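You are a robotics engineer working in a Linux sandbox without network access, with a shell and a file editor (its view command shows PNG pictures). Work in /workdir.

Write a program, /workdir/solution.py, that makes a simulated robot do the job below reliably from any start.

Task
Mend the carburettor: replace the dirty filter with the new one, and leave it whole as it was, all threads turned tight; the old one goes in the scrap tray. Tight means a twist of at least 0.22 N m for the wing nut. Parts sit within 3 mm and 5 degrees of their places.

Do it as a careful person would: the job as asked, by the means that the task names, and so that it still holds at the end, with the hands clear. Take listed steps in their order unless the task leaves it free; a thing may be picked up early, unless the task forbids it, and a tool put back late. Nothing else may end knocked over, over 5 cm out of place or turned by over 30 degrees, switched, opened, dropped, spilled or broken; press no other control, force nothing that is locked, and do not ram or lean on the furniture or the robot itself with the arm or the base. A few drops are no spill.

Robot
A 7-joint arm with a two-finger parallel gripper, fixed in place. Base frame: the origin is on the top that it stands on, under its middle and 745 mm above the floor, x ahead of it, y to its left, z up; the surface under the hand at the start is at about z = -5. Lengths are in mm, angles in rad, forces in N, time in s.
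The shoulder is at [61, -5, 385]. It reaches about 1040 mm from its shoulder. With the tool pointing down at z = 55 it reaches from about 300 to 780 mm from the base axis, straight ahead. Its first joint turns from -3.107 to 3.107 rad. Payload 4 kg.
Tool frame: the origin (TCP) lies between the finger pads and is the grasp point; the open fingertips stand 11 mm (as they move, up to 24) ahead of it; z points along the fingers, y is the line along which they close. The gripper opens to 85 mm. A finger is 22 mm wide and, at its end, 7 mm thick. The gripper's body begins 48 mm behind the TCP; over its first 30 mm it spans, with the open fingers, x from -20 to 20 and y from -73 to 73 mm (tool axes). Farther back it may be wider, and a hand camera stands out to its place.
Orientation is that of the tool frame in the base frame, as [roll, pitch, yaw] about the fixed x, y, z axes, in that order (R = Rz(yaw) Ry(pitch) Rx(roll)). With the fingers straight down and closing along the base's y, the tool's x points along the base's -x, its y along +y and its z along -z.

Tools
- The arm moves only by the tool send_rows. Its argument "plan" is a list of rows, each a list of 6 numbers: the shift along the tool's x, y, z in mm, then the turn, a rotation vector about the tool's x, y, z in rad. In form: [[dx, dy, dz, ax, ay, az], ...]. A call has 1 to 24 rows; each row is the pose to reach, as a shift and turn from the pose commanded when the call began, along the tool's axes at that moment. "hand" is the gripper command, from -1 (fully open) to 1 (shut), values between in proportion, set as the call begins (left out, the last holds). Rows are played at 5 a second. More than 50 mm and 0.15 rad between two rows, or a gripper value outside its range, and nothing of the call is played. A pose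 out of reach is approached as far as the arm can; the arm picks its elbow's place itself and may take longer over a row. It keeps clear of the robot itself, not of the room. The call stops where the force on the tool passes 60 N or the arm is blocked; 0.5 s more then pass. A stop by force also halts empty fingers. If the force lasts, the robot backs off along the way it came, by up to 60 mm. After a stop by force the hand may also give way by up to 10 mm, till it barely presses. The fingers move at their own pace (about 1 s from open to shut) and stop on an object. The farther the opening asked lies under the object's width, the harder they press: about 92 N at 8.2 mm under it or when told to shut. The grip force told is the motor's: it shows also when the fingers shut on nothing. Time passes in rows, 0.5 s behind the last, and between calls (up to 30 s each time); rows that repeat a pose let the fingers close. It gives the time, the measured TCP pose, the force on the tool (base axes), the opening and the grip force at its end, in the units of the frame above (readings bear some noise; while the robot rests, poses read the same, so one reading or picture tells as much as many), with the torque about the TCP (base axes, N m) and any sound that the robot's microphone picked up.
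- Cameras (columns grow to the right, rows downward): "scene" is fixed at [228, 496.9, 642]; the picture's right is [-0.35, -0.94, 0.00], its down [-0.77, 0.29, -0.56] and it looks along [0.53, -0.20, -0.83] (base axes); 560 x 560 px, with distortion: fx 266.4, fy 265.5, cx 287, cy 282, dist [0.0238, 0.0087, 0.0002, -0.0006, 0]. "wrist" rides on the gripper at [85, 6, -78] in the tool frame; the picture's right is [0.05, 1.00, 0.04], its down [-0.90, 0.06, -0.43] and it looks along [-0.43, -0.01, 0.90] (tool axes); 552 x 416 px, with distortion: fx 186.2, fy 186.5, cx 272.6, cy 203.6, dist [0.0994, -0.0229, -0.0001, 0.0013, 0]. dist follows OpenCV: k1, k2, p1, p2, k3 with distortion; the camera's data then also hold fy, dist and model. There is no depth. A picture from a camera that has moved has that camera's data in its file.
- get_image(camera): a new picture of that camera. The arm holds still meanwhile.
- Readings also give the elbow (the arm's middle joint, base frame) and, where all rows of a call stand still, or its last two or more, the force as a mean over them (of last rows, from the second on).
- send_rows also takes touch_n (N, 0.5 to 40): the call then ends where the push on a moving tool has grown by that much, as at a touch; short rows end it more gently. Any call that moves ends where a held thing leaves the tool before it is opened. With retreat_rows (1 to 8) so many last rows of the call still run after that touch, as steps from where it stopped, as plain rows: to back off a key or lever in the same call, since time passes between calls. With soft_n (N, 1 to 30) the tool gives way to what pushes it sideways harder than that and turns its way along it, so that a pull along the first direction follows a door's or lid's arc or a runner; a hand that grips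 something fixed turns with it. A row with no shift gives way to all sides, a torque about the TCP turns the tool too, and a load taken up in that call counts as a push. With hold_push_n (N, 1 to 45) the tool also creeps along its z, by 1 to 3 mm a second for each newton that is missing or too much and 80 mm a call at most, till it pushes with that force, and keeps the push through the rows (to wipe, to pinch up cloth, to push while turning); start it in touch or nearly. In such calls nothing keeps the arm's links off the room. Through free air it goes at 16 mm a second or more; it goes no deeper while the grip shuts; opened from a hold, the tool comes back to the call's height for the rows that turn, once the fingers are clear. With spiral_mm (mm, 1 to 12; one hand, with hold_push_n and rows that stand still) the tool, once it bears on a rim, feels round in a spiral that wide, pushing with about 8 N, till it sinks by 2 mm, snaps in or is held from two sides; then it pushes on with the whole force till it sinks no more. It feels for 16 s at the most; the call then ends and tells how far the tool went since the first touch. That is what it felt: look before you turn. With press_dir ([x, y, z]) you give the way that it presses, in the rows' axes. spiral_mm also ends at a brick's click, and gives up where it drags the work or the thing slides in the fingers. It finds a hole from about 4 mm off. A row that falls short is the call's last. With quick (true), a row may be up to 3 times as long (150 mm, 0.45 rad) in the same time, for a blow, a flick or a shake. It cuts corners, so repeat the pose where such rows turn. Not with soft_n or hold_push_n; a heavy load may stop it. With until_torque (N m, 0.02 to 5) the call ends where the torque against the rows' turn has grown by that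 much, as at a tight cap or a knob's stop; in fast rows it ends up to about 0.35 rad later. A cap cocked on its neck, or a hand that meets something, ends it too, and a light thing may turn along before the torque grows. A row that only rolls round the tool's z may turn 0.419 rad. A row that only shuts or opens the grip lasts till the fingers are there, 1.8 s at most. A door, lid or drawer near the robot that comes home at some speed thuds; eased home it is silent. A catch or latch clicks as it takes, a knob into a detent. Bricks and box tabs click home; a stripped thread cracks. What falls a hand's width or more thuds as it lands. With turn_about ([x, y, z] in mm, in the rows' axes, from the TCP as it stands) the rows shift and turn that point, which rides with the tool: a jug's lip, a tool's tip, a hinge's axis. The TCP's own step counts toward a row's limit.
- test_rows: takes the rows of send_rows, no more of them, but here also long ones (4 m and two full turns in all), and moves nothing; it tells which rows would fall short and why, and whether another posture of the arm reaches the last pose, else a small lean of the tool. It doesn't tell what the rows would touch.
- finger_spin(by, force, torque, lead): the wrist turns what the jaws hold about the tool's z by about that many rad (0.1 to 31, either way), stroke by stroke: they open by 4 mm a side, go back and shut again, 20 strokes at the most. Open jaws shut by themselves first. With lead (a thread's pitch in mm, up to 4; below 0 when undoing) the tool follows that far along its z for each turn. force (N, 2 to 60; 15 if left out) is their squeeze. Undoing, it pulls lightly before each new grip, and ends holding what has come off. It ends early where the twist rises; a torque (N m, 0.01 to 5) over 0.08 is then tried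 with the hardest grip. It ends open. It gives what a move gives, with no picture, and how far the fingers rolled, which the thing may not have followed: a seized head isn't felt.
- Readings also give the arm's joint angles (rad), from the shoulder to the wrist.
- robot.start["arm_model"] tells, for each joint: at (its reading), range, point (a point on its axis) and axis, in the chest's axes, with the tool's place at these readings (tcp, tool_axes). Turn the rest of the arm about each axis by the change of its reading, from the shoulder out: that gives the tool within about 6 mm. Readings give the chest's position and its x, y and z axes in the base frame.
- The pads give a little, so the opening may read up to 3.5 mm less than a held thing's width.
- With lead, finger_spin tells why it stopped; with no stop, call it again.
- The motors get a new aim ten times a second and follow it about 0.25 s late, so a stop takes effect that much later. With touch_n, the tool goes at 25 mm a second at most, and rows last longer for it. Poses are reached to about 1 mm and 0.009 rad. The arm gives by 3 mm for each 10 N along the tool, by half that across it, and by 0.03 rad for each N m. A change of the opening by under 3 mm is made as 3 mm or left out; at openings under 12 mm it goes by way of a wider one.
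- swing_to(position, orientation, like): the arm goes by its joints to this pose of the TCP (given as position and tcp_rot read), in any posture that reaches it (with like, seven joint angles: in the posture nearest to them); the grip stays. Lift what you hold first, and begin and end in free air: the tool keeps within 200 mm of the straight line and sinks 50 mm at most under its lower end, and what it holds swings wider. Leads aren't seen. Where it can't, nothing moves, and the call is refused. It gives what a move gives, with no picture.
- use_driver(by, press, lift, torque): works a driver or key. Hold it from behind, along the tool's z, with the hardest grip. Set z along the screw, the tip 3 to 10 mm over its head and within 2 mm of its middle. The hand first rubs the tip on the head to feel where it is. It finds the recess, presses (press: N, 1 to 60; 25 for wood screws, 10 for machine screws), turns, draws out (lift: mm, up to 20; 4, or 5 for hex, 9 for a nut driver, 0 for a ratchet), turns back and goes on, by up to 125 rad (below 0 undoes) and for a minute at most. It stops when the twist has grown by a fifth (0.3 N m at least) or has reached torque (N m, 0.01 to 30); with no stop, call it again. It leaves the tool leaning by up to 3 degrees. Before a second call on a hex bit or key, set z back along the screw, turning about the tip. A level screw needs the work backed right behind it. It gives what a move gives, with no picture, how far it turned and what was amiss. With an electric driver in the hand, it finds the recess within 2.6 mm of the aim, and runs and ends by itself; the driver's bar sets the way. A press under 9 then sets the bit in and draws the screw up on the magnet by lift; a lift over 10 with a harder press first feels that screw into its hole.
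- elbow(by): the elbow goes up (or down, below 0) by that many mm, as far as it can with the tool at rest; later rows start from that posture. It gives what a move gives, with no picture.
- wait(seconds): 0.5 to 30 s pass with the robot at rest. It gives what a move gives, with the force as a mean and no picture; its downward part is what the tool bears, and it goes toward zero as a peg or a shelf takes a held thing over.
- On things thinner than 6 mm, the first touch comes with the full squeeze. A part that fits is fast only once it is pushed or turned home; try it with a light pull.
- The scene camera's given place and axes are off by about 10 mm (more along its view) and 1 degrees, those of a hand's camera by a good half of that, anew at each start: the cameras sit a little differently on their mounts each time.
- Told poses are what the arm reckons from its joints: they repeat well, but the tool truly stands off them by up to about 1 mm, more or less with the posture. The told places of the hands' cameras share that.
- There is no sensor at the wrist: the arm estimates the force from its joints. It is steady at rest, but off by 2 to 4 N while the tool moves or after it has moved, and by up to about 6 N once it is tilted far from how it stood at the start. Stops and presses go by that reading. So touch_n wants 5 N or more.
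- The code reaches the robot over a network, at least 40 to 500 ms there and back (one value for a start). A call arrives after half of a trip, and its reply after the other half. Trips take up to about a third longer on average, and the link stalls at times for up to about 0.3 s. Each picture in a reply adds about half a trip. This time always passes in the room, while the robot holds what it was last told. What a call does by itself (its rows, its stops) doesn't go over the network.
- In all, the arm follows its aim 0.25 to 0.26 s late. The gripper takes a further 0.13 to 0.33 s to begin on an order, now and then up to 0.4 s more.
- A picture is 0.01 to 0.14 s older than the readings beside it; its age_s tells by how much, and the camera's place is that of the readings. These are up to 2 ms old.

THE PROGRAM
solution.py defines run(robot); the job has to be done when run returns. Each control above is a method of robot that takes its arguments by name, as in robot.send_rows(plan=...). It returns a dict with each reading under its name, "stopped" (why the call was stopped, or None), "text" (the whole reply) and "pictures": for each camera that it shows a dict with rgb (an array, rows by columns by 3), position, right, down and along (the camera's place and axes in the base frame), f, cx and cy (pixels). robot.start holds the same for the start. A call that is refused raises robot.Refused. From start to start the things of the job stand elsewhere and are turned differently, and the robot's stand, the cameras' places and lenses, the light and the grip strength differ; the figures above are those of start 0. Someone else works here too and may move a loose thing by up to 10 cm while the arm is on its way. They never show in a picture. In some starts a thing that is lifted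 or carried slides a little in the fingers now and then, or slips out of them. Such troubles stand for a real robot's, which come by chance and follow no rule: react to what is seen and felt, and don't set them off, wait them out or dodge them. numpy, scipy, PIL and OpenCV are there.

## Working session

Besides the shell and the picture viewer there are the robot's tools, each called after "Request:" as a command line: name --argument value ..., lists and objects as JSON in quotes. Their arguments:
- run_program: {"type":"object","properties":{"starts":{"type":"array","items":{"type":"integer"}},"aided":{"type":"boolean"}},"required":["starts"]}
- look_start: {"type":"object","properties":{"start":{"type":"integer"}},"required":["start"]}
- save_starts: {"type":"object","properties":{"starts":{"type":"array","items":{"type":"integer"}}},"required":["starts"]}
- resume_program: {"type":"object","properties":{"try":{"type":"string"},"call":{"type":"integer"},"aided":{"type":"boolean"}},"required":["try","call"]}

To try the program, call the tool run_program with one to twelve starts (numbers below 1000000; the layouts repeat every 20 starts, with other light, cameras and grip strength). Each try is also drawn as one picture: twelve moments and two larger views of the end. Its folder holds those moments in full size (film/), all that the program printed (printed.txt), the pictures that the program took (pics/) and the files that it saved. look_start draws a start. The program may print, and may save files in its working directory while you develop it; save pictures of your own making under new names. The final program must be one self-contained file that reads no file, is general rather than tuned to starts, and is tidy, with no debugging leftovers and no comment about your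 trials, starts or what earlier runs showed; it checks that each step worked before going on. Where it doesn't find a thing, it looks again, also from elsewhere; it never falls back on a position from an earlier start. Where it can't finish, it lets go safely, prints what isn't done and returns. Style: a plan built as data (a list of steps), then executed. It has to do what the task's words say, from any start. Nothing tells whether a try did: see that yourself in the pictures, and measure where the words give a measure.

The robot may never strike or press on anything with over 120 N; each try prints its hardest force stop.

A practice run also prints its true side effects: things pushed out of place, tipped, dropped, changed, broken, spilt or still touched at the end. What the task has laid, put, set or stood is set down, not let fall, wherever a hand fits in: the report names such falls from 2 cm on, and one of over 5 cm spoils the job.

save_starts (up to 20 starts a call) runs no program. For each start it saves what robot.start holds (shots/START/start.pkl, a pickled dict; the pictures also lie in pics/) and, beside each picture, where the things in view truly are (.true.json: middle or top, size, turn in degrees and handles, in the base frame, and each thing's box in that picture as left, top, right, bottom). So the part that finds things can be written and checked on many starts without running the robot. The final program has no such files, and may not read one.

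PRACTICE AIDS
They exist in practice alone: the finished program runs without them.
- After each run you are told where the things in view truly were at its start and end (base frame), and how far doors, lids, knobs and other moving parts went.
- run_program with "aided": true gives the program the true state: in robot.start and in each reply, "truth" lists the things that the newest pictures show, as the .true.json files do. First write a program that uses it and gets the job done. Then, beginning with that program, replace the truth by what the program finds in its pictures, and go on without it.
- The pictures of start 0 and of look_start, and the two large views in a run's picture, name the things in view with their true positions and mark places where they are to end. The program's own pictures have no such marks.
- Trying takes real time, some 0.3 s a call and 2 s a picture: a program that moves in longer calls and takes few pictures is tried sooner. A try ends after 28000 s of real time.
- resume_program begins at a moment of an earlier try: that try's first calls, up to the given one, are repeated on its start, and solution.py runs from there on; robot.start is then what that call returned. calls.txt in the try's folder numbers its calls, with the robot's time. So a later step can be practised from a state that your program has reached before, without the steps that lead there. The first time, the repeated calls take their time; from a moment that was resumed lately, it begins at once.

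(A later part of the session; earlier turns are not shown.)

```bash
cd /workdir && ls && wc -l src/*.py && cat src/a_geometry.py src/b_fit.py
```

```text
dev
pics
runs
shots
solution.py
src
start0
  202 src/a_geometry.py
   71 src/b_fit.py
  100 src/c_lid.py
   41 src/d_nut.py
   54 src/e_ring.py
  122 src/f_bench.py
  140 src/g_arm.py
  239 src/h_parts.py
  504 src/i_job.py
 1473 total
"""Replace the carburettor's dirty air filter with the new one.

Lengths are in mm, angles in rad and places in the base frame. The job is the list PLAN at the
end of the file; each step is a method of Job that checks its own result.
"""
from contextlib import suppress
from dataclasses import dataclass, field, replace
from itertools import product

import cv2
import numpy as np
from scipy import ndimage
from scipy.optimize import least_squares
from scipy.spatial.transform import Rotation

PI = np.pi
UP = np.array([0.0, 0.0, 1.0])


class Trouble(Exception):
    """A step can't be finished."""


# ---------------------------------------------------------------------------------- geometry

def wrap(angle, period=2 * PI):
    return (angle + period / 2) % period - period / 2


def turn(vector):
    return Rotation.from_rotvec(vector).as_matrix()


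def turn_vector(rot):
    return Rotation.from_matrix(rot).as_rotvec()


def yawed(angle):
    return turn(UP * angle)


def toward(angle):
    return np.array([np.cos(angle), np.sin(angle), 0.0])


def at_height(point, z):
    return np.array([point[0], point[1], z], float)


def length(vector):
    return np.linalg.norm(vector, axis=-1)


@dataclass(frozen=True)
class Pose:
    """A place with axes; a part's pose also holds its size relative to its drawing."""
    p: np.ndarray
    rot: np.ndarray = field(default_factory=lambda: np.eye(3))
    scale: float = 1.0

    @property
    def yaw(self):
        flip = 1.0 if self.rot[2, 2] >= 0 else -1.0
        return np.arctan2(self.rot[1, 0] - flip * self.rot[0, 1],
                          self.rot[0, 0] + flip * self.rot[1, 1])

    @property
    def tilt(self):
        return np.arccos(min(1.0, abs(self.rot[2, 2])))

    def out(self, points):
        return self.p + self.scale * np.asarray(points, float) @ self.rot.T

    def into(self, points):
        return (np.asarray(points, float) - self.p) @ self.rot / self.scale

    def carry(self, inner):
        return Pose(self.p + self.rot @ inner.p, self.rot @ inner.rot, inner.scale)

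    def seen_from(self, frame):
        return Pose(frame.rot.T @ (self.p - frame.p), frame.rot.T @ self.rot, self.scale)

    def shifted(self, by):
        return replace(self, p=self.p + by)

    def raised_to(self, z):
        return replace(self, p=at_height(self.p, z))

    def turned(self, vector, about=None):
        about = self.p if about is None else about
        rot = turn(vector)
        return Pose(about + rot @ (self.p - about), rot @ self.rot, self.scale)


def flat(point, yaw, scale=1.0):
    return Pose(np.array(point, float), yawed(yaw), scale)


def pointing_down(point, yaw, lean=0.0):
    """The tool with its camera on the side of yaw, leant about its closing line."""
    return Pose(np.array(point, float), yawed(yaw) @ np.diag([1.0, -1, -1]) @ turn([0, lean, 0]))


def tool_for(goal, held):
    """The tool's pose that brings a part, held as given, to its goal."""
    rot = goal.rot @ held.rot.T
    return Pose(goal.p - rot @ held.p, rot)


def grid(half_x, half_y, step):
    """Points of the plane z = 0 around the origin, by rows of y."""
    xs, ys = (np.arange(-round(h / step), round(h / step) + 1) * step for h in (half_x, half_y))
    x, y = np.meshgrid(xs, ys)
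    return np.stack([x, y, np.zeros(x.shape)], axis=-1)


def spine_distance(points, half_spine):
    """Distance from the middle line of an oval with straight sides."""
    return np.hypot(np.maximum(np.abs(points[..., 0]) - half_spine, 0), points[..., 1])


def oval(half_spine, radius, count):
    """Evenly spread points of such an oval, and the outward normals there."""
    arc, side = PI * radius, 2 * half_spine
    along = (np.arange(count) * 2 * (arc + side) / count + arc / 2) % (2 * (arc + side))
    sign = np.where(along < arc + side, 1.0, -1.0)[:, None]
    along %= arc + side
    angle = np.minimum(along, arc) / radius - PI / 2
    normals = np.stack([np.cos(angle), np.sin(angle), 0 * angle], axis=-1)
    spine = np.outer(half_spine - np.maximum(along - arc, 0), [1, 0, 0])
    return sign * (spine + radius * normals), sign * normals


# ---------------------------------------------------------------------------------- pictures

class View:
    """A wrist picture; mount is the camera's shift and turn off its told place, in tool axes."""

    def __init__(self, picture, tool, opening, mount):
        self.rgb = np.asarray(picture["rgb"], np.float32)
        self.tool, self.opening = tool, opening
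        self.lens = np.array([[picture["f"], 0, picture["cx"]],
                              [0, picture.get("fy", picture["f"]), picture["cy"]], [0, 0, 1]])
        self.dist = np.array(picture.get("dist", np.zeros(5)), float)
        axes = np.column_stack([picture[key] for key in ("right", "down", "along")])
        self.told = Pose(np.array(picture["position"], float), turn(turn_vector(axes)))
        self.camera = self.mounted(mount)

    def mounted(self, mount):
        return self.told.shifted(self.tool.rot @ mount[:3]).turned(self.tool.rot @ mount[3:])

    def pixels(self, points):
        local = self.camera.into(points)
        depth = np.maximum(local[..., 2], 1e-3)
        x, y = local[..., 0] / depth, local[..., 1] / depth
        r2 = np.minimum(x * x + y * y, 3.0)
        k1, k2, p1, p2, k3 = self.dist
        gain = 1 + r2 * (k1 + r2 * (k2 + r2 * k3))
        u = x * gain + 2 * p1 * x * y + p2 * (r2 + 2 * x * x)
        v = y * gain + p1 * (r2 + 2 * y * y) + 2 * p2 * x * y
        found = np.stack([u, v], axis=-1) * np.diag(self.lens)[:2] + self.lens[:2, 2]
        return np.where((r2 < 3.0)[..., None], found, -1000.0)

    def sample(self, points, image=None):
        """The picture's values where these points appear."""
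        image = self.rgb if image is None else image
        where = self.pixels(points).astype(np.float32)
        table = where.reshape(-1, where.shape[-2], 2)
        values = cv2.remap(image, table, None, cv2.INTER_LINEAR, borderMode=cv2.BORDER_REPLICATE)
        return values.reshape(where.shape[:-1] + image.shape[2:])

    def shows(self, points):
        """Whether these points lie in the picture and not behind the hand."""
        where = self.pixels(points)
        size = np.array(self.rgb.shape[1::-1])
        visible = ((where > 1) & (where < size - 2)).all(axis=-1)
        eye = self.tool.into(self.camera.p)
        rays = self.tool.into(points) - eye
        for plane in (-13.0, 0.0, 13.0, 22.0):
            share = (plane - eye[0]) / np.minimum(rays[..., 0], -1e-6)
            side = np.abs(eye[1] + share * rays[..., 1]) - self.opening / 2
            behind = tip_reach(self.opening) - eye[2] - share * rays[..., 2]
            pad = (behind > -2.5) & (side > -2) & (side < 10 + 0.5 * behind) & (plane < 20)
            link = (behind > 28) & (side > -2 - 0.9 * np.maximum(behind - 36, 0)) & (side < behind)
            visible &= ~((pad | link) & (share < 1))
        return visible

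    def onto_level(self, points, z):
        """Where the lines of sight through these points meet the level z."""
        rays = np.asarray(points, float) - self.camera.p
        return self.camera.p + rays * (z - self.camera.p[2]) / rays[..., 2:]


def tip_reach(opening):
    """How far the fingertips stand ahead of the TCP at this opening."""
    return np.sqrt(57.15 ** 2 - (opening / 2 - 6) ** 2) - 32.9


def blur(image, sigma):
    return cv2.GaussianBlur(np.asarray(image, np.float32), (0, 0), sigma)


@dataclass
class Marks:
    """Short pieces of a part's lines (point and direction), and the rays they were seen along."""
    view: View
    points: np.ndarray
    tangents: np.ndarray
    rays: np.ndarray

    @classmethod
    def seen(cls, view, pose, points, normals, offsets):
        rays = view.camera.into(pose.out(points + normals * offsets[:, None]))
        return cls(view, points, np.cross(UP, normals), rays / length(rays)[:, None])

    def misses(self, pose, mount=None):
        """By how many pixels each ray misses its line."""
        camera = self.view.camera if mount is None else self.view.mounted(mount)
        across = np.cross(pose.out(self.points) - camera.p, self.tangents @ pose.rot.T)
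        return self.view.lens[0, 0] * np.sum(across @ camera.rot * self.rays, 1) / length(across)


def freedom(xy=0.0, z=0.0, tilt=0.0, yaw=0.0, scale=0.0):
    """How far a fit may be expected to move a pose."""
    return np.array([xy, xy, z, tilt, tilt, yaw, scale], float)


def adjust(pose, marks, free, mount_free=None):
    """Fit a pose, and with mount_free also the camera's mount, to the marks."""
    spread = np.r_[free, np.zeros(6) if mount_free is None else mount_free]
    loose = spread > 0

    def unpack(values):
        change = np.zeros(13)
        change[loose] = values * spread[loose]
        moved = pose.turned(change[3:6]).shifted(change[:3])
        return (replace(moved, scale=pose.scale * np.exp(change[6])),
                None if mount_free is None else change[7:])

    def residuals(values):
        guess = unpack(values)
        misses = np.concatenate([m.misses(*guess) for m in marks])
        return np.r_[np.sign(misses) * np.sqrt(np.log1p((misses / 0.6) ** 2)), values]

    return unpack(least_squares(residuals, np.zeros(loose.sum()), max_nfev=30).x)


def support(pose, marks, tolerance=1.0):
    """How many marks agree with the pose."""
    return int(sum((np.abs(m.misses(pose)) < tolerance).sum() for m in marks))


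def profiles(view, pose, points, normals, offsets, image=None):
    """The picture along short lines across a part's edges, and which of them are in sight."""
    lines = pose.out(points[:, None] + normals[:, None] * offsets[:, None])
    return view.sample(lines, image), view.shows(lines[:, [0, len(offsets) // 2, -1]]).all(axis=1)


def peak_places(curves, offsets):
    """The place and height of each curve's highest point, finer than the sampling."""
    rows = np.arange(len(curves))
    best = np.argmax(curves[:, 1:-1], axis=1) + 1
    left, top, right = (curves[rows, best + k] for k in (-1, 0, 1))
    nudge = np.clip((right - left) / np.maximum(2 * (2 * top - left - right), 1e-6), -1, 1)
    return offsets[best] + nudge * (offsets[1] - offsets[0]), top


def peaks(score, spacing, count):
    """Row and column of the highest local maxima."""
    tops = np.argwhere(score == ndimage.maximum_filter(score, spacing))
    return [tuple(t) for t in tops[np.argsort(-score[tuple(tops.T)])[:count]]]
```

```bash
cd /workdir && cat src/c_lid.py src/d_nut.py src/e_ring.py
```

```text
# ---------------------------------------------------------------------------------- the lid
# Its origin is the middle of its flat top, with x toward one of its holes.

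LID_SPINE, LID_RADIUS, LID_SKIRT = 38.5, 56.5, 8.5
LID_HEIGHT = 118.9
STUD_OFFSET = 57.9
KNOB_HALF, KNOB_HEIGHT = np.array([17.5, 12.0]), 15.5
STRIPES = ((25.1, 73.7), (33.7, 65.0), (42.4, 56.0))
STRIPE_WIDTH = 3.2


def redness(view):
    return view.rgb[..., 0] - view.rgb[..., 1]


def stripe_pattern(points):
    x, y = np.abs(points[..., 0]), np.abs(points[..., 1])
    return sum(np.exp(-((y - offset) / (0.7 * STRIPE_WIDTH)) ** 2) * (x < half)
               for offset, half in STRIPES).astype(np.float32)


def thin_red(view, points, step):
    """Thin red lines on a patch of a plane."""
    red = blur(view.sample(points, redness(view)), 0.7)
    size = int(7.5 / step) | 1
    disc = cv2.getStructuringElement(cv2.MORPH_ELLIPSE, (size, size))
    lines = np.minimum(cv2.morphologyEx(red, cv2.MORPH_TOPHAT, disc), 40)
    return (lines - blur(lines, 3.5 / step)) * view.shows(points)


def match_stripes(view, guess, reach, turns, sizes):
    """The best match of the stripes near a guess, as (score, pose)."""
    step, best = 1.25, (-1.0, guess)
    patterns = {size: stripe_pattern(grid(86 * size, 52 * size, step) / size) for size in sizes}
    patterns = {size: p - blur(p, 3.5 / step) for size, p in patterns.items()}
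    for angle in turns:
        frame = guess.turned(guess.rot[:, 2] * angle)
        patch = grid(86 * max(sizes) + reach, 52 * max(sizes) + reach, step)
        lines = thin_red(view, frame.out(patch), step)
        for size, pattern in patterns.items():
            score = cv2.matchTemplate(lines, pattern, cv2.TM_CCORR_NORMED)
            _, top, _, where = cv2.minMaxLoc(score)
            if top > best[0]:
                shift = (np.array(where) - (np.array(score.shape[::-1]) - 1) / 2) * step
                sight = frame.out([*shift, 0]) - view.camera.p
                best = (top, replace(frame, p=view.camera.p + sight / size))
    return best


def spot_lid(view, z, scale=1.0):
    """Search a whole picture for the lid near the level z; gives (score, pose)."""
    step = 1.5
    reach = 1.5 * (view.camera.p[2] - z)
    points = at_height(view.camera.p, z) + grid(reach, reach, step)
    lines = thin_red(view, points, step)
    dy, dx = np.gradient(lines)
    grain = [blur(cv2.resize(t, None, fx=0.25, fy=0.25, interpolation=cv2.INTER_AREA), 7)
             for t in (dy * dy - dx * dx, -2 * dx * dy)]
    found = []
    for cell in peaks(np.hypot(*grain), 9, 3):
        middle = points[tuple(np.minimum(np.array(cell) * 4 + 2, len(points) - 1))]
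        guess = flat(middle, np.arctan2(grain[1][cell], grain[0][cell]) / 2, scale)
        found.append(match_stripes(view, guess, 40, np.arange(-3, 4) * 0.025,
                                   np.arange(0.88, 1.13, 0.03)))
    return max(found, key=lambda f: f[0])


def stripe_marks(view, pose):
    """Measure the stripes' middles and ends close to where the pose puts them."""
    red, offsets = redness(view), np.linspace(-4.4, 4.4, 23)
    middles = np.array([[x, side * y, 0] for y, half in STRIPES for side in (-1, 1)
                        for x in np.linspace(6 - half, half - 6, 12)])
    across = np.tile([0.0, 1, 0], (len(middles), 1))
    cuts = [profiles(view, pose, middles + [dx, 0, 0], across, offsets, red) for dx in (-3, 0, 3)]
    curves = np.mean([c for c, _ in cuts], axis=0)
    curves -= np.maximum(curves[:, :8].min(axis=1), curves[:, -8:].min(axis=1))[:, None]
    heights = curves.max(axis=1)
    weights = np.maximum(curves - 0.3 * heights[:, None], 0) + 1e-9
    shifts = weights @ offsets / weights.sum(axis=1)
    good = cuts[0][1] & cuts[2][1] & (heights > 8)

    ends = np.array([[end * half, side * y, 0] for y, half in STRIPES
                     for side in (-1, 1) for end in (-1, 1)])
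    along = np.sign(ends) * [1, 0, 0]
    curves, in_sight = profiles(view, pose, ends, along, offsets, red)
    falls = -ndimage.gaussian_filter1d(curves, 1.5, axis=1, order=1, mode="nearest")
    end_shifts, steepness = peak_places(falls, offsets)
    good = np.r_[good, in_sight & (steepness > 1.2)]
    return Marks.seen(view, pose, np.r_[middles, ends][good], np.r_[across, along][good],
                      np.r_[shifts, end_shifts][good])


def fit_lid(view, pose, free):
    """Refine the lid's pose in one picture; gives the pose and its marks."""
    for _ in range(3):
        marks = stripe_marks(view, pose)
        pose, _ = adjust(pose, [marks], free)
    return pose, marks


# ---------------------------------------------------------------------------------- wing nuts
# A nut's origin is the middle of the top of its hub, with x along its wings.

NUT_HUB_HEIGHT, NUT_HUB_RADIUS, NUT_WING_RISE, NUT_REACH = 10.0, 6.5, 7.0, 16.0
NUT_STEP = 0.25


def bore_score(grey, step):
    """How much each place looks like a dark bore within a bright ring."""
    rises = []
    for angle in np.arange(16) * PI / 8:
        inner, outer = (cv2.warpAffine(grey, np.c_[np.eye(2), toward(angle)[:2] * radius / step],
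                                       grey.shape[::-1], borderMode=cv2.BORDER_REPLICATE)
                        for radius in (2.3, 4.1))
        rises.append(outer - inner)
    rises = np.sort(rises, axis=0)
    return (rises[:6].mean(axis=0) + rises.mean(axis=0)) / 2


def find_bore(view, guess, allowed):
    """The nut's pose, moved within its plane onto the bore; gives (score, pose)."""
    points = guess.out(grid(15, 15, NUT_STEP))
    grey = np.log(view.sample(points)[..., 2] + 20)
    score = blur(bore_score(grey, NUT_STEP), 1.0) * allowed(points) * (length(points - guess.p) < 10)
    cell = np.unravel_index(score.argmax(), score.shape)
    return score[cell], replace(guess, p=points[cell])


def find_wings(view, nut):
    """The nut's pose, turned onto its wings, from a picture taken above it."""
    angles = np.arange(0, 2 * PI, PI / 90)
    strip = grid(4, 3.5, 0.5) + [11, 0, 0]
    strip[..., 2] = np.interp(strip[..., 0], [6, 12], [0, NUT_WING_RISE - 2])
    points = nut.out(np.array([strip @ yawed(angle).T for angle in angles]))
    slopes = np.abs(np.diff(np.log(view.sample(points) + 20), axis=1)).mean(axis=-1)
    flanks = np.sqrt(np.minimum(slopes[:, 1:6].sum(axis=1), slopes[:, 8:13].sum(axis=1)))
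    single = flanks.mean(axis=1)
    paired = ndimage.gaussian_filter1d(np.sqrt(single[:90] * single[90:]), 1.5, mode="wrap")
    return paired.max() - np.median(paired), nut.turned(nut.rot[:, 2] * angles[paired.argmax()])


# ---------------------------------------------------------------------------------- filters
# A filter's origin is the middle of its top face, with x along its length.

RING_SPINE, RING_OUTER, RING_INNER, RING_HEIGHT = 38.5, 51.5, 31.5, 41.0
RING_MIDDLE = (RING_OUTER + RING_INNER) / 2


def edge_field(image, floor):
    """The direction of an image's edges as two channels, fading out where they are weak."""
    dy, dx = np.gradient(np.atleast_3d(blur(image, 0.8)), axis=(0, 1))
    doubled = np.dstack([(dx * dx - dy * dy).sum(axis=-1), (2 * dx * dy).sum(axis=-1)])
    return (doubled / (length(doubled) + floor ** 2)[..., None]).astype(np.float32)


def match_rings(view, guess, reach, turns, count):
    """The best matches of a filter's outline near a guess."""
    step = 2.5
    points = guess.out(grid(reach + 100, reach + 100, step))
    edges = edge_field(view.sample(points), 8.0) * view.shows(points)[..., None]
    scores = []
    for angle in turns:
        off_middle = spine_distance(grid(100, 100, step) @ yawed(angle), RING_SPINE) - RING_MIDDLE
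        band = np.clip((RING_OUTER - RING_MIDDLE - np.abs(off_middle)) / step + 0.5, 0, 1)
        scores.append(cv2.matchTemplate(edges, edge_field(band, 0.3), cv2.TM_CCORR))
    scores, middle = np.array(scores), (len(scores[0]) - 1) / 2
    return [replace(guess.turned(guess.rot[:, 2] * turns[scores[:, row, column].argmax()]),
                    p=guess.out([(column - middle) * step, (row - middle) * step, 0]))
            for row, column in peaks(scores.max(axis=0), 5, count)]


def ring_marks(view, pose, reach):
    """Measure the edges of a filter's top face close to where the pose puts them."""
    outer, outward = oval(RING_SPINE, RING_OUTER, 60)
    inner, inward = oval(RING_SPINE, RING_INNER, 40)
    points, normals = np.r_[outer, inner], np.r_[outward, -inward]
    offsets = np.arange(-9.0, reach + 1.1, 0.5)
    colours, in_sight = profiles(view, pose, points, normals, offsets)
    unlike = length(colours - np.median(colours[:, :8], axis=1, keepdims=True))
    rises = ndimage.gaussian_filter1d(unlike, 1.5, axis=1, order=1, mode="nearest")
    near = offsets >= -reach
    shifts, steepness = peak_places(rises[:, near], offsets[near])
    good = in_sight & (steepness > 1.2)
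    return Marks.seen(view, pose, points[good], normals[good], shifts[good]), in_sight.sum()


def fit_ring(view, pose, free):
    """Refine a filter's pose; gives the share of its outline that agrees, and the pose."""
    for reach in (7, 5, 3, 4):
        marks, in_sight = ring_marks(view, pose, reach)
        pose, _ = adjust(pose, [marks], free)
    pixels_a_mm = view.lens[0, 0] / length(pose.p - view.camera.p)
    return support(pose, [marks], 1.3 * pixels_a_mm) / max(in_sight, 40), pose
```

```bash
cd /workdir && cat src/f_bench.py src/g_arm.py
```

```text
# ---------------------------------------------------------------------------------- the bench

def tints(rgb):
    """Warmth and pinkness of colours, whatever their brightness."""
    red, green, blue = np.moveaxis(np.log(rgb + 3), -1, 0)
    return red - blue, red + blue - 2 * green


def opened(mask, size):
    disc = cv2.getStructuringElement(cv2.MORPH_ELLIPSE, (size, size))
    return cv2.morphologyEx(mask.astype(np.uint8), cv2.MORPH_OPEN, disc) > 0


def signed_distance(mask):
    return ndimage.distance_transform_edt(mask) - ndimage.distance_transform_edt(~mask)


class Bench:
    """The bench around the carburettor: its colour, where it is bare, and what else is on it."""
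    STEP, HALF = np.array([4.0, 4.0, 15.0]), np.array([600.0, 440.0, 0.0])
    TALLEST, CEILING = 270.0, 330.0

    def __init__(self, frame):
        self.frame, self.z = frame, frame.p[2]
        self.points = frame.out(grid(*self.HALF[:2], self.STEP[0]))
        self.grey = self.warmth = self.pinkness = self.colour = None
        self.room = self.edge = self.space = None

    def learn_colour(self, views):
        around = np.abs(length(self.points - self.frame.p) - 200) < 80
        seen = [(view.sample(self.points), view.shows(self.points)) for view in views]
        self.grey = np.percentile(tints(np.concatenate([c[s] for c, s in seen]))[0], 15)
        near = np.concatenate([c[s & around] for c, s in seen])
        warmth, pinkness = tints(near)
        warm = warmth > (self.grey + np.median(warmth)) / 2 + 0.03
        self.colour = np.median(near[warm & (pinkness < np.percentile(pinkness[warm], 20) + 0.12)],
                                axis=0)
        self.warmth, self.pinkness = tints(self.colour)

    def compare(self, rgb):
        """Warmth from 0 (grey) to 1 (wood) and beyond, and pinkness above the wood's."""
        warmth, pinkness = tints(rgb)
        return (warmth - self.grey) / (self.warmth - self.grey), pinkness - self.pinkness

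    def is_wood(self, rgb):
        warmth, pinkness = self.compare(rgb)
        return ((warmth > 0.62) & (warmth < 2.0) & (np.abs(pinkness) < 0.2)
                & (rgb[..., 0] > 0.45 * self.colour[0]))

    def chart(self, views, known):
        """Chart the room on the bench, and the space that things not in the list may take up."""
        votes, unblocked = 0.0, []
        for view in views:
            shown = view.shows(self.points)
            hidden = np.any([thing.hides(view, self.points) for thing in known], axis=0)
            wood = opened(self.is_wood(view.sample(self.points, blur(view.rgb, 1.0))) | hidden, 7)
            nearness = np.exp(-length((self.points - view.camera.p)[..., :2]) / 100)
            votes += nearness * (shown & ~hidden) * np.where(wood, 1, -2)
            unblocked.append(wood & shown)
        ground = (votes > 0) | np.any([thing.outside(self.points) < 10 for thing in known], axis=0)
        labels, _ = ndimage.label(opened(ground, 7))
        ground = labels == labels[len(labels) // 2, labels.shape[1] // 2]
        outline = np.r_[np.argwhere(ground)[:, ::-1], self.cells(np.zeros((1, 3)))[:, :2]]
        inside = cv2.fillConvexPoly(np.zeros(ground.shape, np.uint8),
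                                    cv2.convexHull(outline.astype(np.int32)), 1) > 0
        other = opened(inside & ~ground, 5)
        self.edge = signed_distance(inside)[None] * self.STEP[0]
        self.room = signed_distance(inside & ~other)[None] * self.STEP[0]

        empty = []
        for height in np.arange(0, self.CEILING, self.STEP[2]):
            seen_through = [self.read((mask & ground)[None] * 1.0,
                                      view.onto_level(self.points + UP * height, self.z)) > 0.9
                            for view, mask in zip(views, unblocked)]
            empty.append(~other | np.any(seen_through, axis=0) | (height > self.TALLEST))
        self.space = ndimage.distance_transform_edt(np.logical_and.accumulate(empty[::-1])[::-1],
                                                    self.STEP[::-1])

    def cells(self, points):
        return (self.frame.into(points) + self.HALF) / self.STEP

    def read(self, chart, points):
        cells = np.moveaxis(self.cells(points)[..., ::-1], -1, 0)
        return ndimage.map_coordinates(chart, cells, order=1, mode="nearest")

    def clearance(self, points):
        if self.space is None:
            return points[..., 2] - self.z - self.TALLEST
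        return self.read(self.space, points) - 6


TRAY_HEIGHT, TRAY_FLOOR, TRAY_WALL = 30.0, 4.0, 4.0


def spot_trays(view, bench):
    """Red rectangles of a tray's size, each as the pose of its rim and its half sizes."""
    step = 2.0
    points = at_height(view.camera.p, bench.z + TRAY_HEIGHT) + grid(450, 450, step)
    warmth, pinkness = bench.compare(view.sample(points, blur(view.rgb, 1.0)))
    red = opened(ndimage.binary_fill_holes((warmth > 0.7) & (pinkness > 0.22) & view.shows(points)),
                 13)
    for outline in cv2.findContours(red.astype(np.uint8), cv2.RETR_EXTERNAL,
                                    cv2.CHAIN_APPROX_SIMPLE)[0]:
        middle, sides, degrees = cv2.minAreaRect(outline)
        half = np.array([max(sides), min(sides)]) * step / 2 - 2.5
        if 95 < half[0] < 170 and 60 < half[1] < 120 and cv2.contourArea(outline) > 0.87 * np.prod(sides):
            yaw = np.radians(degrees) + (PI / 2 if sides[1] > sides[0] else 0)
            yield flat(points[0, 0] + np.r_[middle, 0] * step, yaw), half


def grey_specks(view, bench):
    """The middles of grey patches of a nut's size on the bench."""
    step, reach = 1.0, min(1.3 * (view.camera.p[2] - bench.z), 330)
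    points = at_height(view.camera.p, bench.z + NUT_HUB_HEIGHT) + grid(reach, reach, step)
    warmth, _ = bench.compare(blur(view.sample(points), 1.5))
    labels, _ = ndimage.label(ndimage.binary_dilation(warmth < 0.55, iterations=3) | ~view.shows(points))
    patches = (points[box][labels[box] == label]
               for label, box in enumerate(ndimage.find_objects(labels), 1))
    return [patch.mean(axis=0) for patch in patches if 100 < len(patch) * step ** 2 < 1400
            and bench.read(bench.room, patch).max() > 0]


# ---------------------------------------------------------------------------------- the arm

SHOULDER, WRIST_REACH, WRIST_BEHIND = np.array([60.0, 0.0, 385.0]), 715.0, 309.5
WIDE_OPEN = 85.0


def azimuth(point):
    return np.arctan2(point[..., 1] - SHOULDER[1], point[..., 0] - SHOULDER[0])


def within_reach(tool, shifts=np.zeros(3)):
    """Whether the arm takes this pose with ease, after each of the shifts."""
    wrist = tool.out([0, 0, -WRIST_BEHIND]) + shifts
    stretch = length(wrist - SHOULDER)
    return (stretch < WRIST_REACH) & (stretch > 300) & (np.abs(wrap(tool.yaw - azimuth(wrist))) < 2.3)


def hand_points(opening):
    """Corners of the fingers, the gripper's body, the camera and the wrist, in tool axes."""
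    tip, half = tip_reach(opening), opening / 2
    slabs = [(-11, 11, half, tip), (-11, 11, half + 8, tip), (-13, 13, half + 14, tip - 20),
             (-18, 18, half + 26, tip - 42), (-20, 20, 63 + 0.12 * opening, -50),
             (-38, 38, 63, -90), (65, 102, 48, -70), (65, 108, 48, -105), (65, 102, 16, -70),
             (-45, 45, 45, -150), (-45, 45, 45, -230)]
    return np.array([[x, side * y, z] for low, high, y, z in slabs
                     for x in (low, (low + high) / 2, high) for side in (-1, 1)])


class Arm:
    """Moves in base coordinates; aim follows the pose that the robot was last told."""

    def __init__(self, robot):
        self.robot = robot
        self.mount = np.zeros(6)
        self.note(robot.start)
        self.aim, self.asked = self.tool, WIDE_OPEN
        self.told_eye = self.tool.into(robot.start["pictures"]["wrist"]["position"])

    def note(self, reply):
        self.tool = Pose(np.array(reply["position"], float),
                         Rotation.from_euler("xyz", reply["tcp_rot"]).as_matrix())
        self.opening, self.squeeze = reply["width"], reply["grip_force"]
        self.joints, self.twist = reply["joint angles"], reply["moment"][2]

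    @property
    def eye(self):
        return self.told_eye + self.mount[:3]

    @property
    def gripping(self):
        return self.squeeze > 6 and self.opening > 1.5

    def look(self):
        picture = self.robot.get_image(camera="wrist")["pictures"]["wrist"]
        return View(picture, self.tool, self.opening, self.mount)

    def play(self, poses, opening=None, **options):
        """Send poses as rows; gives why the call was stopped, or None."""
        steps = [pose.seen_from(self.aim) for pose in poses]
        if opening is not None:
            self.asked = opening
            options["hand"] = float(1 - 2 * opening / WIDE_OPEN)
        reply = self.robot.send_rows(plan=[np.r_[s.p, turn_vector(s.rot)].tolist() for s in steps],
                                     **options)
        self.note(reply)
        if "row's line" in (reply["stopped"] or ""):
            way = poses[-1].p - self.aim.p
            self.aim = self.aim.shifted(way * (way @ (self.tool.p - self.aim.p)) / (way @ way + 1e-9))
        elif reply["stopped"] or "out of reach" in reply["text"]:
            self.aim = self.tool
        else:
            self.aim = poses[-1]
        return reply["stopped"]

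    def path(self, start, goal, step=40.0):
        """Poses on the straight way, rolling the way round that the last joint allows."""
        roll = wrap(goal.yaw - start.yaw)
        joint = self.joints[6] + roll - wrap(azimuth(goal.p) - azimuth(start.p))
        if abs(roll) > 0.2:
            roll += wrap(joint) - joint
        tip, way = turn_vector((yawed(roll) @ start.rot).T @ goal.rot), goal.p - start.p
        count = int(max(length(way) / step, (abs(roll) + length(tip)) / 0.14)) + 1
        return [Pose(start.p + way * share, yawed(roll * share) @ start.rot @ turn(tip * share))
                for share in np.arange(1, count + 1) / count]

    def follow(self, poses, opening=None, **options):
        """Play any number of poses; gives why they were stopped, or None."""
        for first in range(0, len(poses), 24):
            stopped = self.play(poses[first:first + 24], opening, **options)
            if stopped:
                return stopped
        return None

    def glide(self, goal, step=40.0, **options):
        return self.follow(self.path(self.aim, goal, step) + [goal], **options)

    def move(self, goal, step=40.0, exact=False, **options):
        """Go straight to a pose through free air, and make up for drift of the aim."""
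        stopped = self.glide(goal, step, **options)
        drift = self.drift()
        if not stopped and drift.any():
            self.aim = self.aim.shifted(drift[:3]).turned(drift[3:])
            stopped = exact and self.glide(goal, step)
        if stopped:
            raise Trouble(stopped)
        if length(self.tool.p - goal.p) > 15:
            raise Trouble("the arm falls short")

    def drift(self):
        """How far the tool stands off the aim, where that is more than the arm's own steps."""
        error = np.r_[self.tool.p - self.aim.p, turn_vector(self.tool.rot @ self.aim.rot.T)]
        grain = np.repeat([0.4, 0.004], 3)
        return np.where(np.abs(error) > 2 * grain, error - np.sign(error) * grain, 0.0)

    def feel(self, z, force=6.0):
        """Go slowly up or down to a height; tells whether something stopped the tool."""
        return bool(self.glide(self.aim.raised_to(z), 2.5, touch_n=force))

    def set_opening(self, opening):
        self.play([self.aim], opening)

    def roll(self, angle, rise=0.0, opening=None, pace=0.4, about=None, **options):
        """Turn about the vertical, after the fingers have gone to the opening."""
        count = int(abs(angle) / pace) + 1
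        shares = np.arange(opening is None, count + 1) / count
        return self.follow([self.aim.turned(UP * angle * share, about).shifted(UP * rise * share)
                            for share in shares], opening, **options)

    def unwind(self):
        """Leave a posture in which the first joint faces backward, close to its end."""
        heading = float(azimuth(self.tool.p))
        if abs(wrap(self.joints[0] - heading)) > PI / 2:
            with suppress(self.robot.Refused):
                self.note(self.robot.swing_to(
                    position=self.aim.p.tolist(),
                    orientation=Rotation.from_matrix(self.aim.rot).as_euler("xyz").tolist(),
                    like=[heading, 0.5, 0.0, 1.5, 0.0, 1.0, 0.0]))
                self.aim = self.tool
```

```bash
cd /workdir && cat src/h_parts.py
```

```text
# ---------------------------------------------------------------------------------- things

LEANS = (0.0, 0.15, 0.3, 0.45, 0.6)


@dataclass(eq=False)
class Thing:
    """Something to keep clear of: a prism with rounded corners, hollow if it has a wall."""
    name: str
    pose: Pose
    half: tuple
    radius: float
    above: float = 0.0
    below: float = 0.0
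    wall: float = np.inf

    def outside(self, points):
        """Level distance from its outline."""
        pose = self.pose
        beyond = np.abs(flat(pose.p, pose.yaw, pose.scale).into(points)[..., :2]) - self.half
        core = length(np.maximum(beyond, 0)) + np.minimum(beyond.max(axis=-1), 0)
        return (core - self.radius) * pose.scale

    def clearance(self, points):
        gap, pose = self.outside(points), self.pose
        top = pose.p[2] + (self.above + np.sin(pose.tilt) * (self.half[0] + self.radius)) * pose.scale
        return np.max([gap, -gap - self.wall * pose.scale, points[..., 2] - top], axis=0)

    def hides(self, view, points):
        """Whether it stands between the camera and these points."""
        levels = self.pose.p[2] + np.linspace(-self.below, 0, 3) * self.pose.scale
        return np.any([(self.outside(view.onto_level(points, z)) < 4) & (points[..., 2] < z)
                       for z in levels], axis=0)

    def foot(self):
        return oval(self.half[0], self.radius, 20)[0] - UP * self.below


class Part(Thing):
    """A thing to be handled.

    grips() gives the tool's poses on it with their costs, spot() its rough poses in a whole
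    picture, measure() its exact pose from above and track() its pose between the fingers.
    """
    width = open_to = shut_to = view_height = hover = None

    def track(self, view, guess):
        return self.measure(view, guess)

    def levels(self, scene):
        """The heights at which to search for it."""
        lying = scene.bench.z + self.below * self.pose.scale
        return [self.pose.p[2]] + [lying] * bool(abs(self.pose.p[2] - lying) > 8)


class Lid(Part):
    def __init__(self, pose):
        super().__init__("lid", pose, (LID_SPINE, 0), LID_RADIUS, KNOB_HEIGHT + 2, LID_SKIRT)
        self.width, self.open_to, self.shut_to = 2 * KNOB_HALF[0] * pose.scale, 54.0, 0.0
        self.view_height, self.hover = 170.0, 16.0

    def grips(self):
        for yaw, lean in product((PI / 2, -PI / 2), LEANS[:4]):
            tips = pointing_down(UP * (2.5 + 11 * np.sin(lean)), yaw, lean)
            yield replace(tips, p=tips.out([0, 0, -tip_reach(self.width)])), 30 * lean

    def spot(self, view, scene):
        for z in self.levels(scene):
            score, pose = spot_lid(view, z, self.pose.scale)
            if score > 0.45:
                yield pose

    def measure(self, view, guess):
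        for pitch in (0.0, 0.12, -0.12, 0.25, -0.25):
            score, pose = match_stripes(view, guess.turned(guess.rot[:, 0] * pitch), 15,
                                        np.arange(-3, 4) * 0.02, (0.94, 0.97, 1.0, 1.03, 1.06))
            if score > 0.4:
                pose, marks = fit_lid(view, pose, freedom(10, 10, 0.1, 0.1))
                if support(pose, [marks]) > max(30, 0.85 * len(marks.points)):
                    return pose
        return None


class Filter(Part):
    def __init__(self, name, pose, new):
        super().__init__(name, pose, (RING_SPINE, 0), RING_OUTER, 2.0, RING_HEIGHT,
                         RING_OUTER - RING_INNER)
        self.new, self.width = new, self.wall * pose.scale
        self.open_to, self.shut_to = self.width + 14, self.width - 4
        self.view_height, self.hover = 180.0, 14.0

    def grips(self):
        for side, slant, way, lean in product((1, -1), (0.0, 0.45, -0.45, 0.9, -0.9), (1, -1), LEANS):
            outward = side * (PI / 2 - slant)
            wall = toward(outward) * RING_MIDDLE + [np.sign(slant) * RING_SPINE, 0, 0]
            yield (pointing_down(wall * self.pose.scale, outward + way * PI / 2, lean),
                   30 * lean + 25 * abs(slant))

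    def has_colour(self, view, pose, bench):
        colours = view.sample(pose.out(oval(RING_SPINE, RING_MIDDLE, 60)[0]))
        bright = colours[:, 0] > bench.colour[0] * 1.05
        return np.mean((bench.compare(colours)[0] > 1.2) & (bright == self.new)) > 0.55

    def spot(self, view, scene):
        for z in self.levels(scene):
            below = flat(at_height(view.camera.p, z), 0.0, self.pose.scale)
            for pose in match_rings(view, below, 0.9 * (view.camera.p[2] - z),
                                    np.arange(30) * PI / 30, 5):
                if self.has_colour(view, pose, scene.bench):
                    yield pose
                    break

    def measure(self, view, guess):
        fits = []
        for slide, pitch in product((0, 9, -9), (0.0, 0.12, -0.12)):
            start = guess.turned(guess.rot[:, 1] * pitch).shifted(guess.rot[:, 0] * slide)
            fits.append(fit_ring(view, start, freedom(10, 10, 0.1, 0.1)))
            if fits[-1][0] > 0.9:
                break
        share, pose = max(fits, key=lambda f: f[0])
        return pose if share > (0.75 if self.new else 0.6) else None


class Nut(Part):
    def __init__(self, name, pose):
        super().__init__(name, pose, (0, 0), NUT_REACH, NUT_WING_RISE, NUT_HUB_HEIGHT)
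        self.width, self.open_to, self.shut_to = 2 * NUT_HUB_RADIUS * pose.scale, 30.0, 0.0
        self.view_height, self.hover = 125.0, 8.0
        self.stud, self.threaded = pose.p, True

    def grips(self):
        for yaw in (0.0, PI):
            yield pointing_down(UP * (NUT_GRIP_HEIGHT - self.below * self.pose.scale), yaw), 0.0

    def spot(self, view, scene):
        places = grey_specks(view, scene.bench)
        others = [thing for thing in scene.things if thing is not self and isinstance(thing, Part)]
        for place in sorted(places, key=lambda p: length((p - self.pose.p)[:2]))[:3]:
            if all(thing.outside(place) > 0 for thing in others):
                yield flat(place, 0.0, self.pose.scale).raised_to(self.levels(scene)[-1])

    def measure(self, view, guess):
        bore, pose = find_bore(view, guess, view.shows)
        wings, pose = find_wings(view, pose)
        return pose if bore > 0.12 and wings > 0.12 else None

    def track(self, view, guess):
        """Between shut fingers it may mirror nothing but darkness, and then counts as unmoved."""
        play = max(view.opening - self.width, 0) / 2 + 1
        bore, pose = find_bore(view, guess, lambda at: np.abs(view.tool.into(at)[..., 1]) < play)
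        if play < 3:
            return pose if bore > 0.25 else guess
        return pose if bore > 0.12 else None


# ---------------------------------------------------------------------------------- the scene

@dataclass
class Places:
    """Places for a part: one pose, the shifts that lead to each place, and the merit of each."""
    pose: Pose
    shifts: np.ndarray = field(default_factory=lambda: np.zeros((1, 3)))
    merits: np.ndarray = field(default_factory=lambda: np.zeros(1))


class Scene:
    """What stands where, and where the hand and the parts fit."""

    def __init__(self, bench, things):
        self.bench, self.things = bench, things

    def clearance(self, points, ignore=None):
        """The least distance of each set of points from everything."""
        gaps = [thing.clearance(points) for thing in self.things if thing is not ignore]
        return np.min(gaps + [self.bench.clearance(points)], axis=(0, -1))

    def ease(self, part, tool, shifts):
        """The room around the hand at a part, as far as it matters; -inf where there is none."""
        lifted = tool.raised_to(self.bench.z + 210)
        reached = within_reach(tool, shifts) & within_reach(lifted, shifts)
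        room = np.zeros(len(shifts))
        if reached.any():
            points = tool.out(hand_points(part.open_to)) + shifts[reached, None]
            room[reached] = np.minimum(self.clearance(points, part), 25)
        return np.where(room > 1, 10 * np.sqrt(np.abs(room)), -np.inf)

    def best_place(self, part, grip, options):
        """The best of the places for a part that is gripped like this, as (merit, pose)."""
        best = (-np.inf, None)
        for places in options:
            merits = places.merits + self.ease(part, places.pose.carry(grip), places.shifts)
            if merits.max() > best[0]:
                best = (merits.max(), places.pose.shifted(places.shifts[merits.argmax()]))
        return best

    def handling(self, part, options):
        """The best way to grip a part and the best of the places to bring it to."""
        best = (-np.inf, None, None)
        for grip, cost in part.grips():
            at_start = self.ease(part, part.pose.carry(grip), np.zeros((1, 3)))[0] - cost
            if np.isfinite(at_start):
                merit, goal = self.best_place(part, grip, options)
                if at_start + merit > best[0]:
                    best = (at_start + merit, grip, goal)
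        if best[1] is None:
            raise Trouble(f"the hand has no room or reach for the {part.name}")
        return best[1:]

    def free_places(self, part):
        """Places on the bare bench for a part to wait."""
        bench, options = self.bench, []
        shifts = grid(360, 240, 12).reshape(-1, 3) @ bench.frame.rot.T
        for yaw in bench.frame.yaw + np.arange(16) * PI / 8:
            pose = flat(bench.frame.p + UP * part.below * part.pose.scale, yaw, part.pose.scale)
            feet = pose.out(np.r_[part.foot(), part.foot()[::2] / 2]) + shifts[:, None]
            margins = np.min([thing.outside(feet) for thing in self.things if thing is not part]
                             + [bench.read(bench.room, feet)], axis=(0, -1))
            merits = (10 * np.sqrt(np.clip(margins, 0, 60)) - 0.03 * length(shifts)
                      + 0.2 * np.minimum(bench.read(bench.edge, pose.p + shifts), 110))
            chosen = [index for index in np.argsort(-merits)[:300] if margins[index] > 3]
            if chosen:
                options.append(Places(pose, shifts[chosen], merits[chosen]))
        return options

    def vantage(self, point, height, eye):
        """A pose of the open hand with its camera as nearly as can be that high over the point."""
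        outward = azimuth(point)
        choices = product((0, 25, 50, 90, 140), (0, 30, 60, 100, 150, 220, 300),
                          (0.0, 0.7, -0.7, 1.4, -1.4, 2.0, -2.0), (0.0, 0.2, 0.35))
        for lift, pull, swing, lean in sorted(choices, key=lambda c: np.abs(c) @ [1, 3, 20, 100]):
            camera = pointing_down(point + UP * (height + lift) - toward(outward) * pull,
                                   outward + swing, lean)
            tool = replace(camera, p=camera.out(-eye))
            if (within_reach(tool) and within_reach(tool.raised_to(self.bench.z + 210))
                    and self.clearance(tool.out(hand_points(WIDE_OPEN))) > 18):
                return tool
        raise Trouble("there is no place to look from")
```

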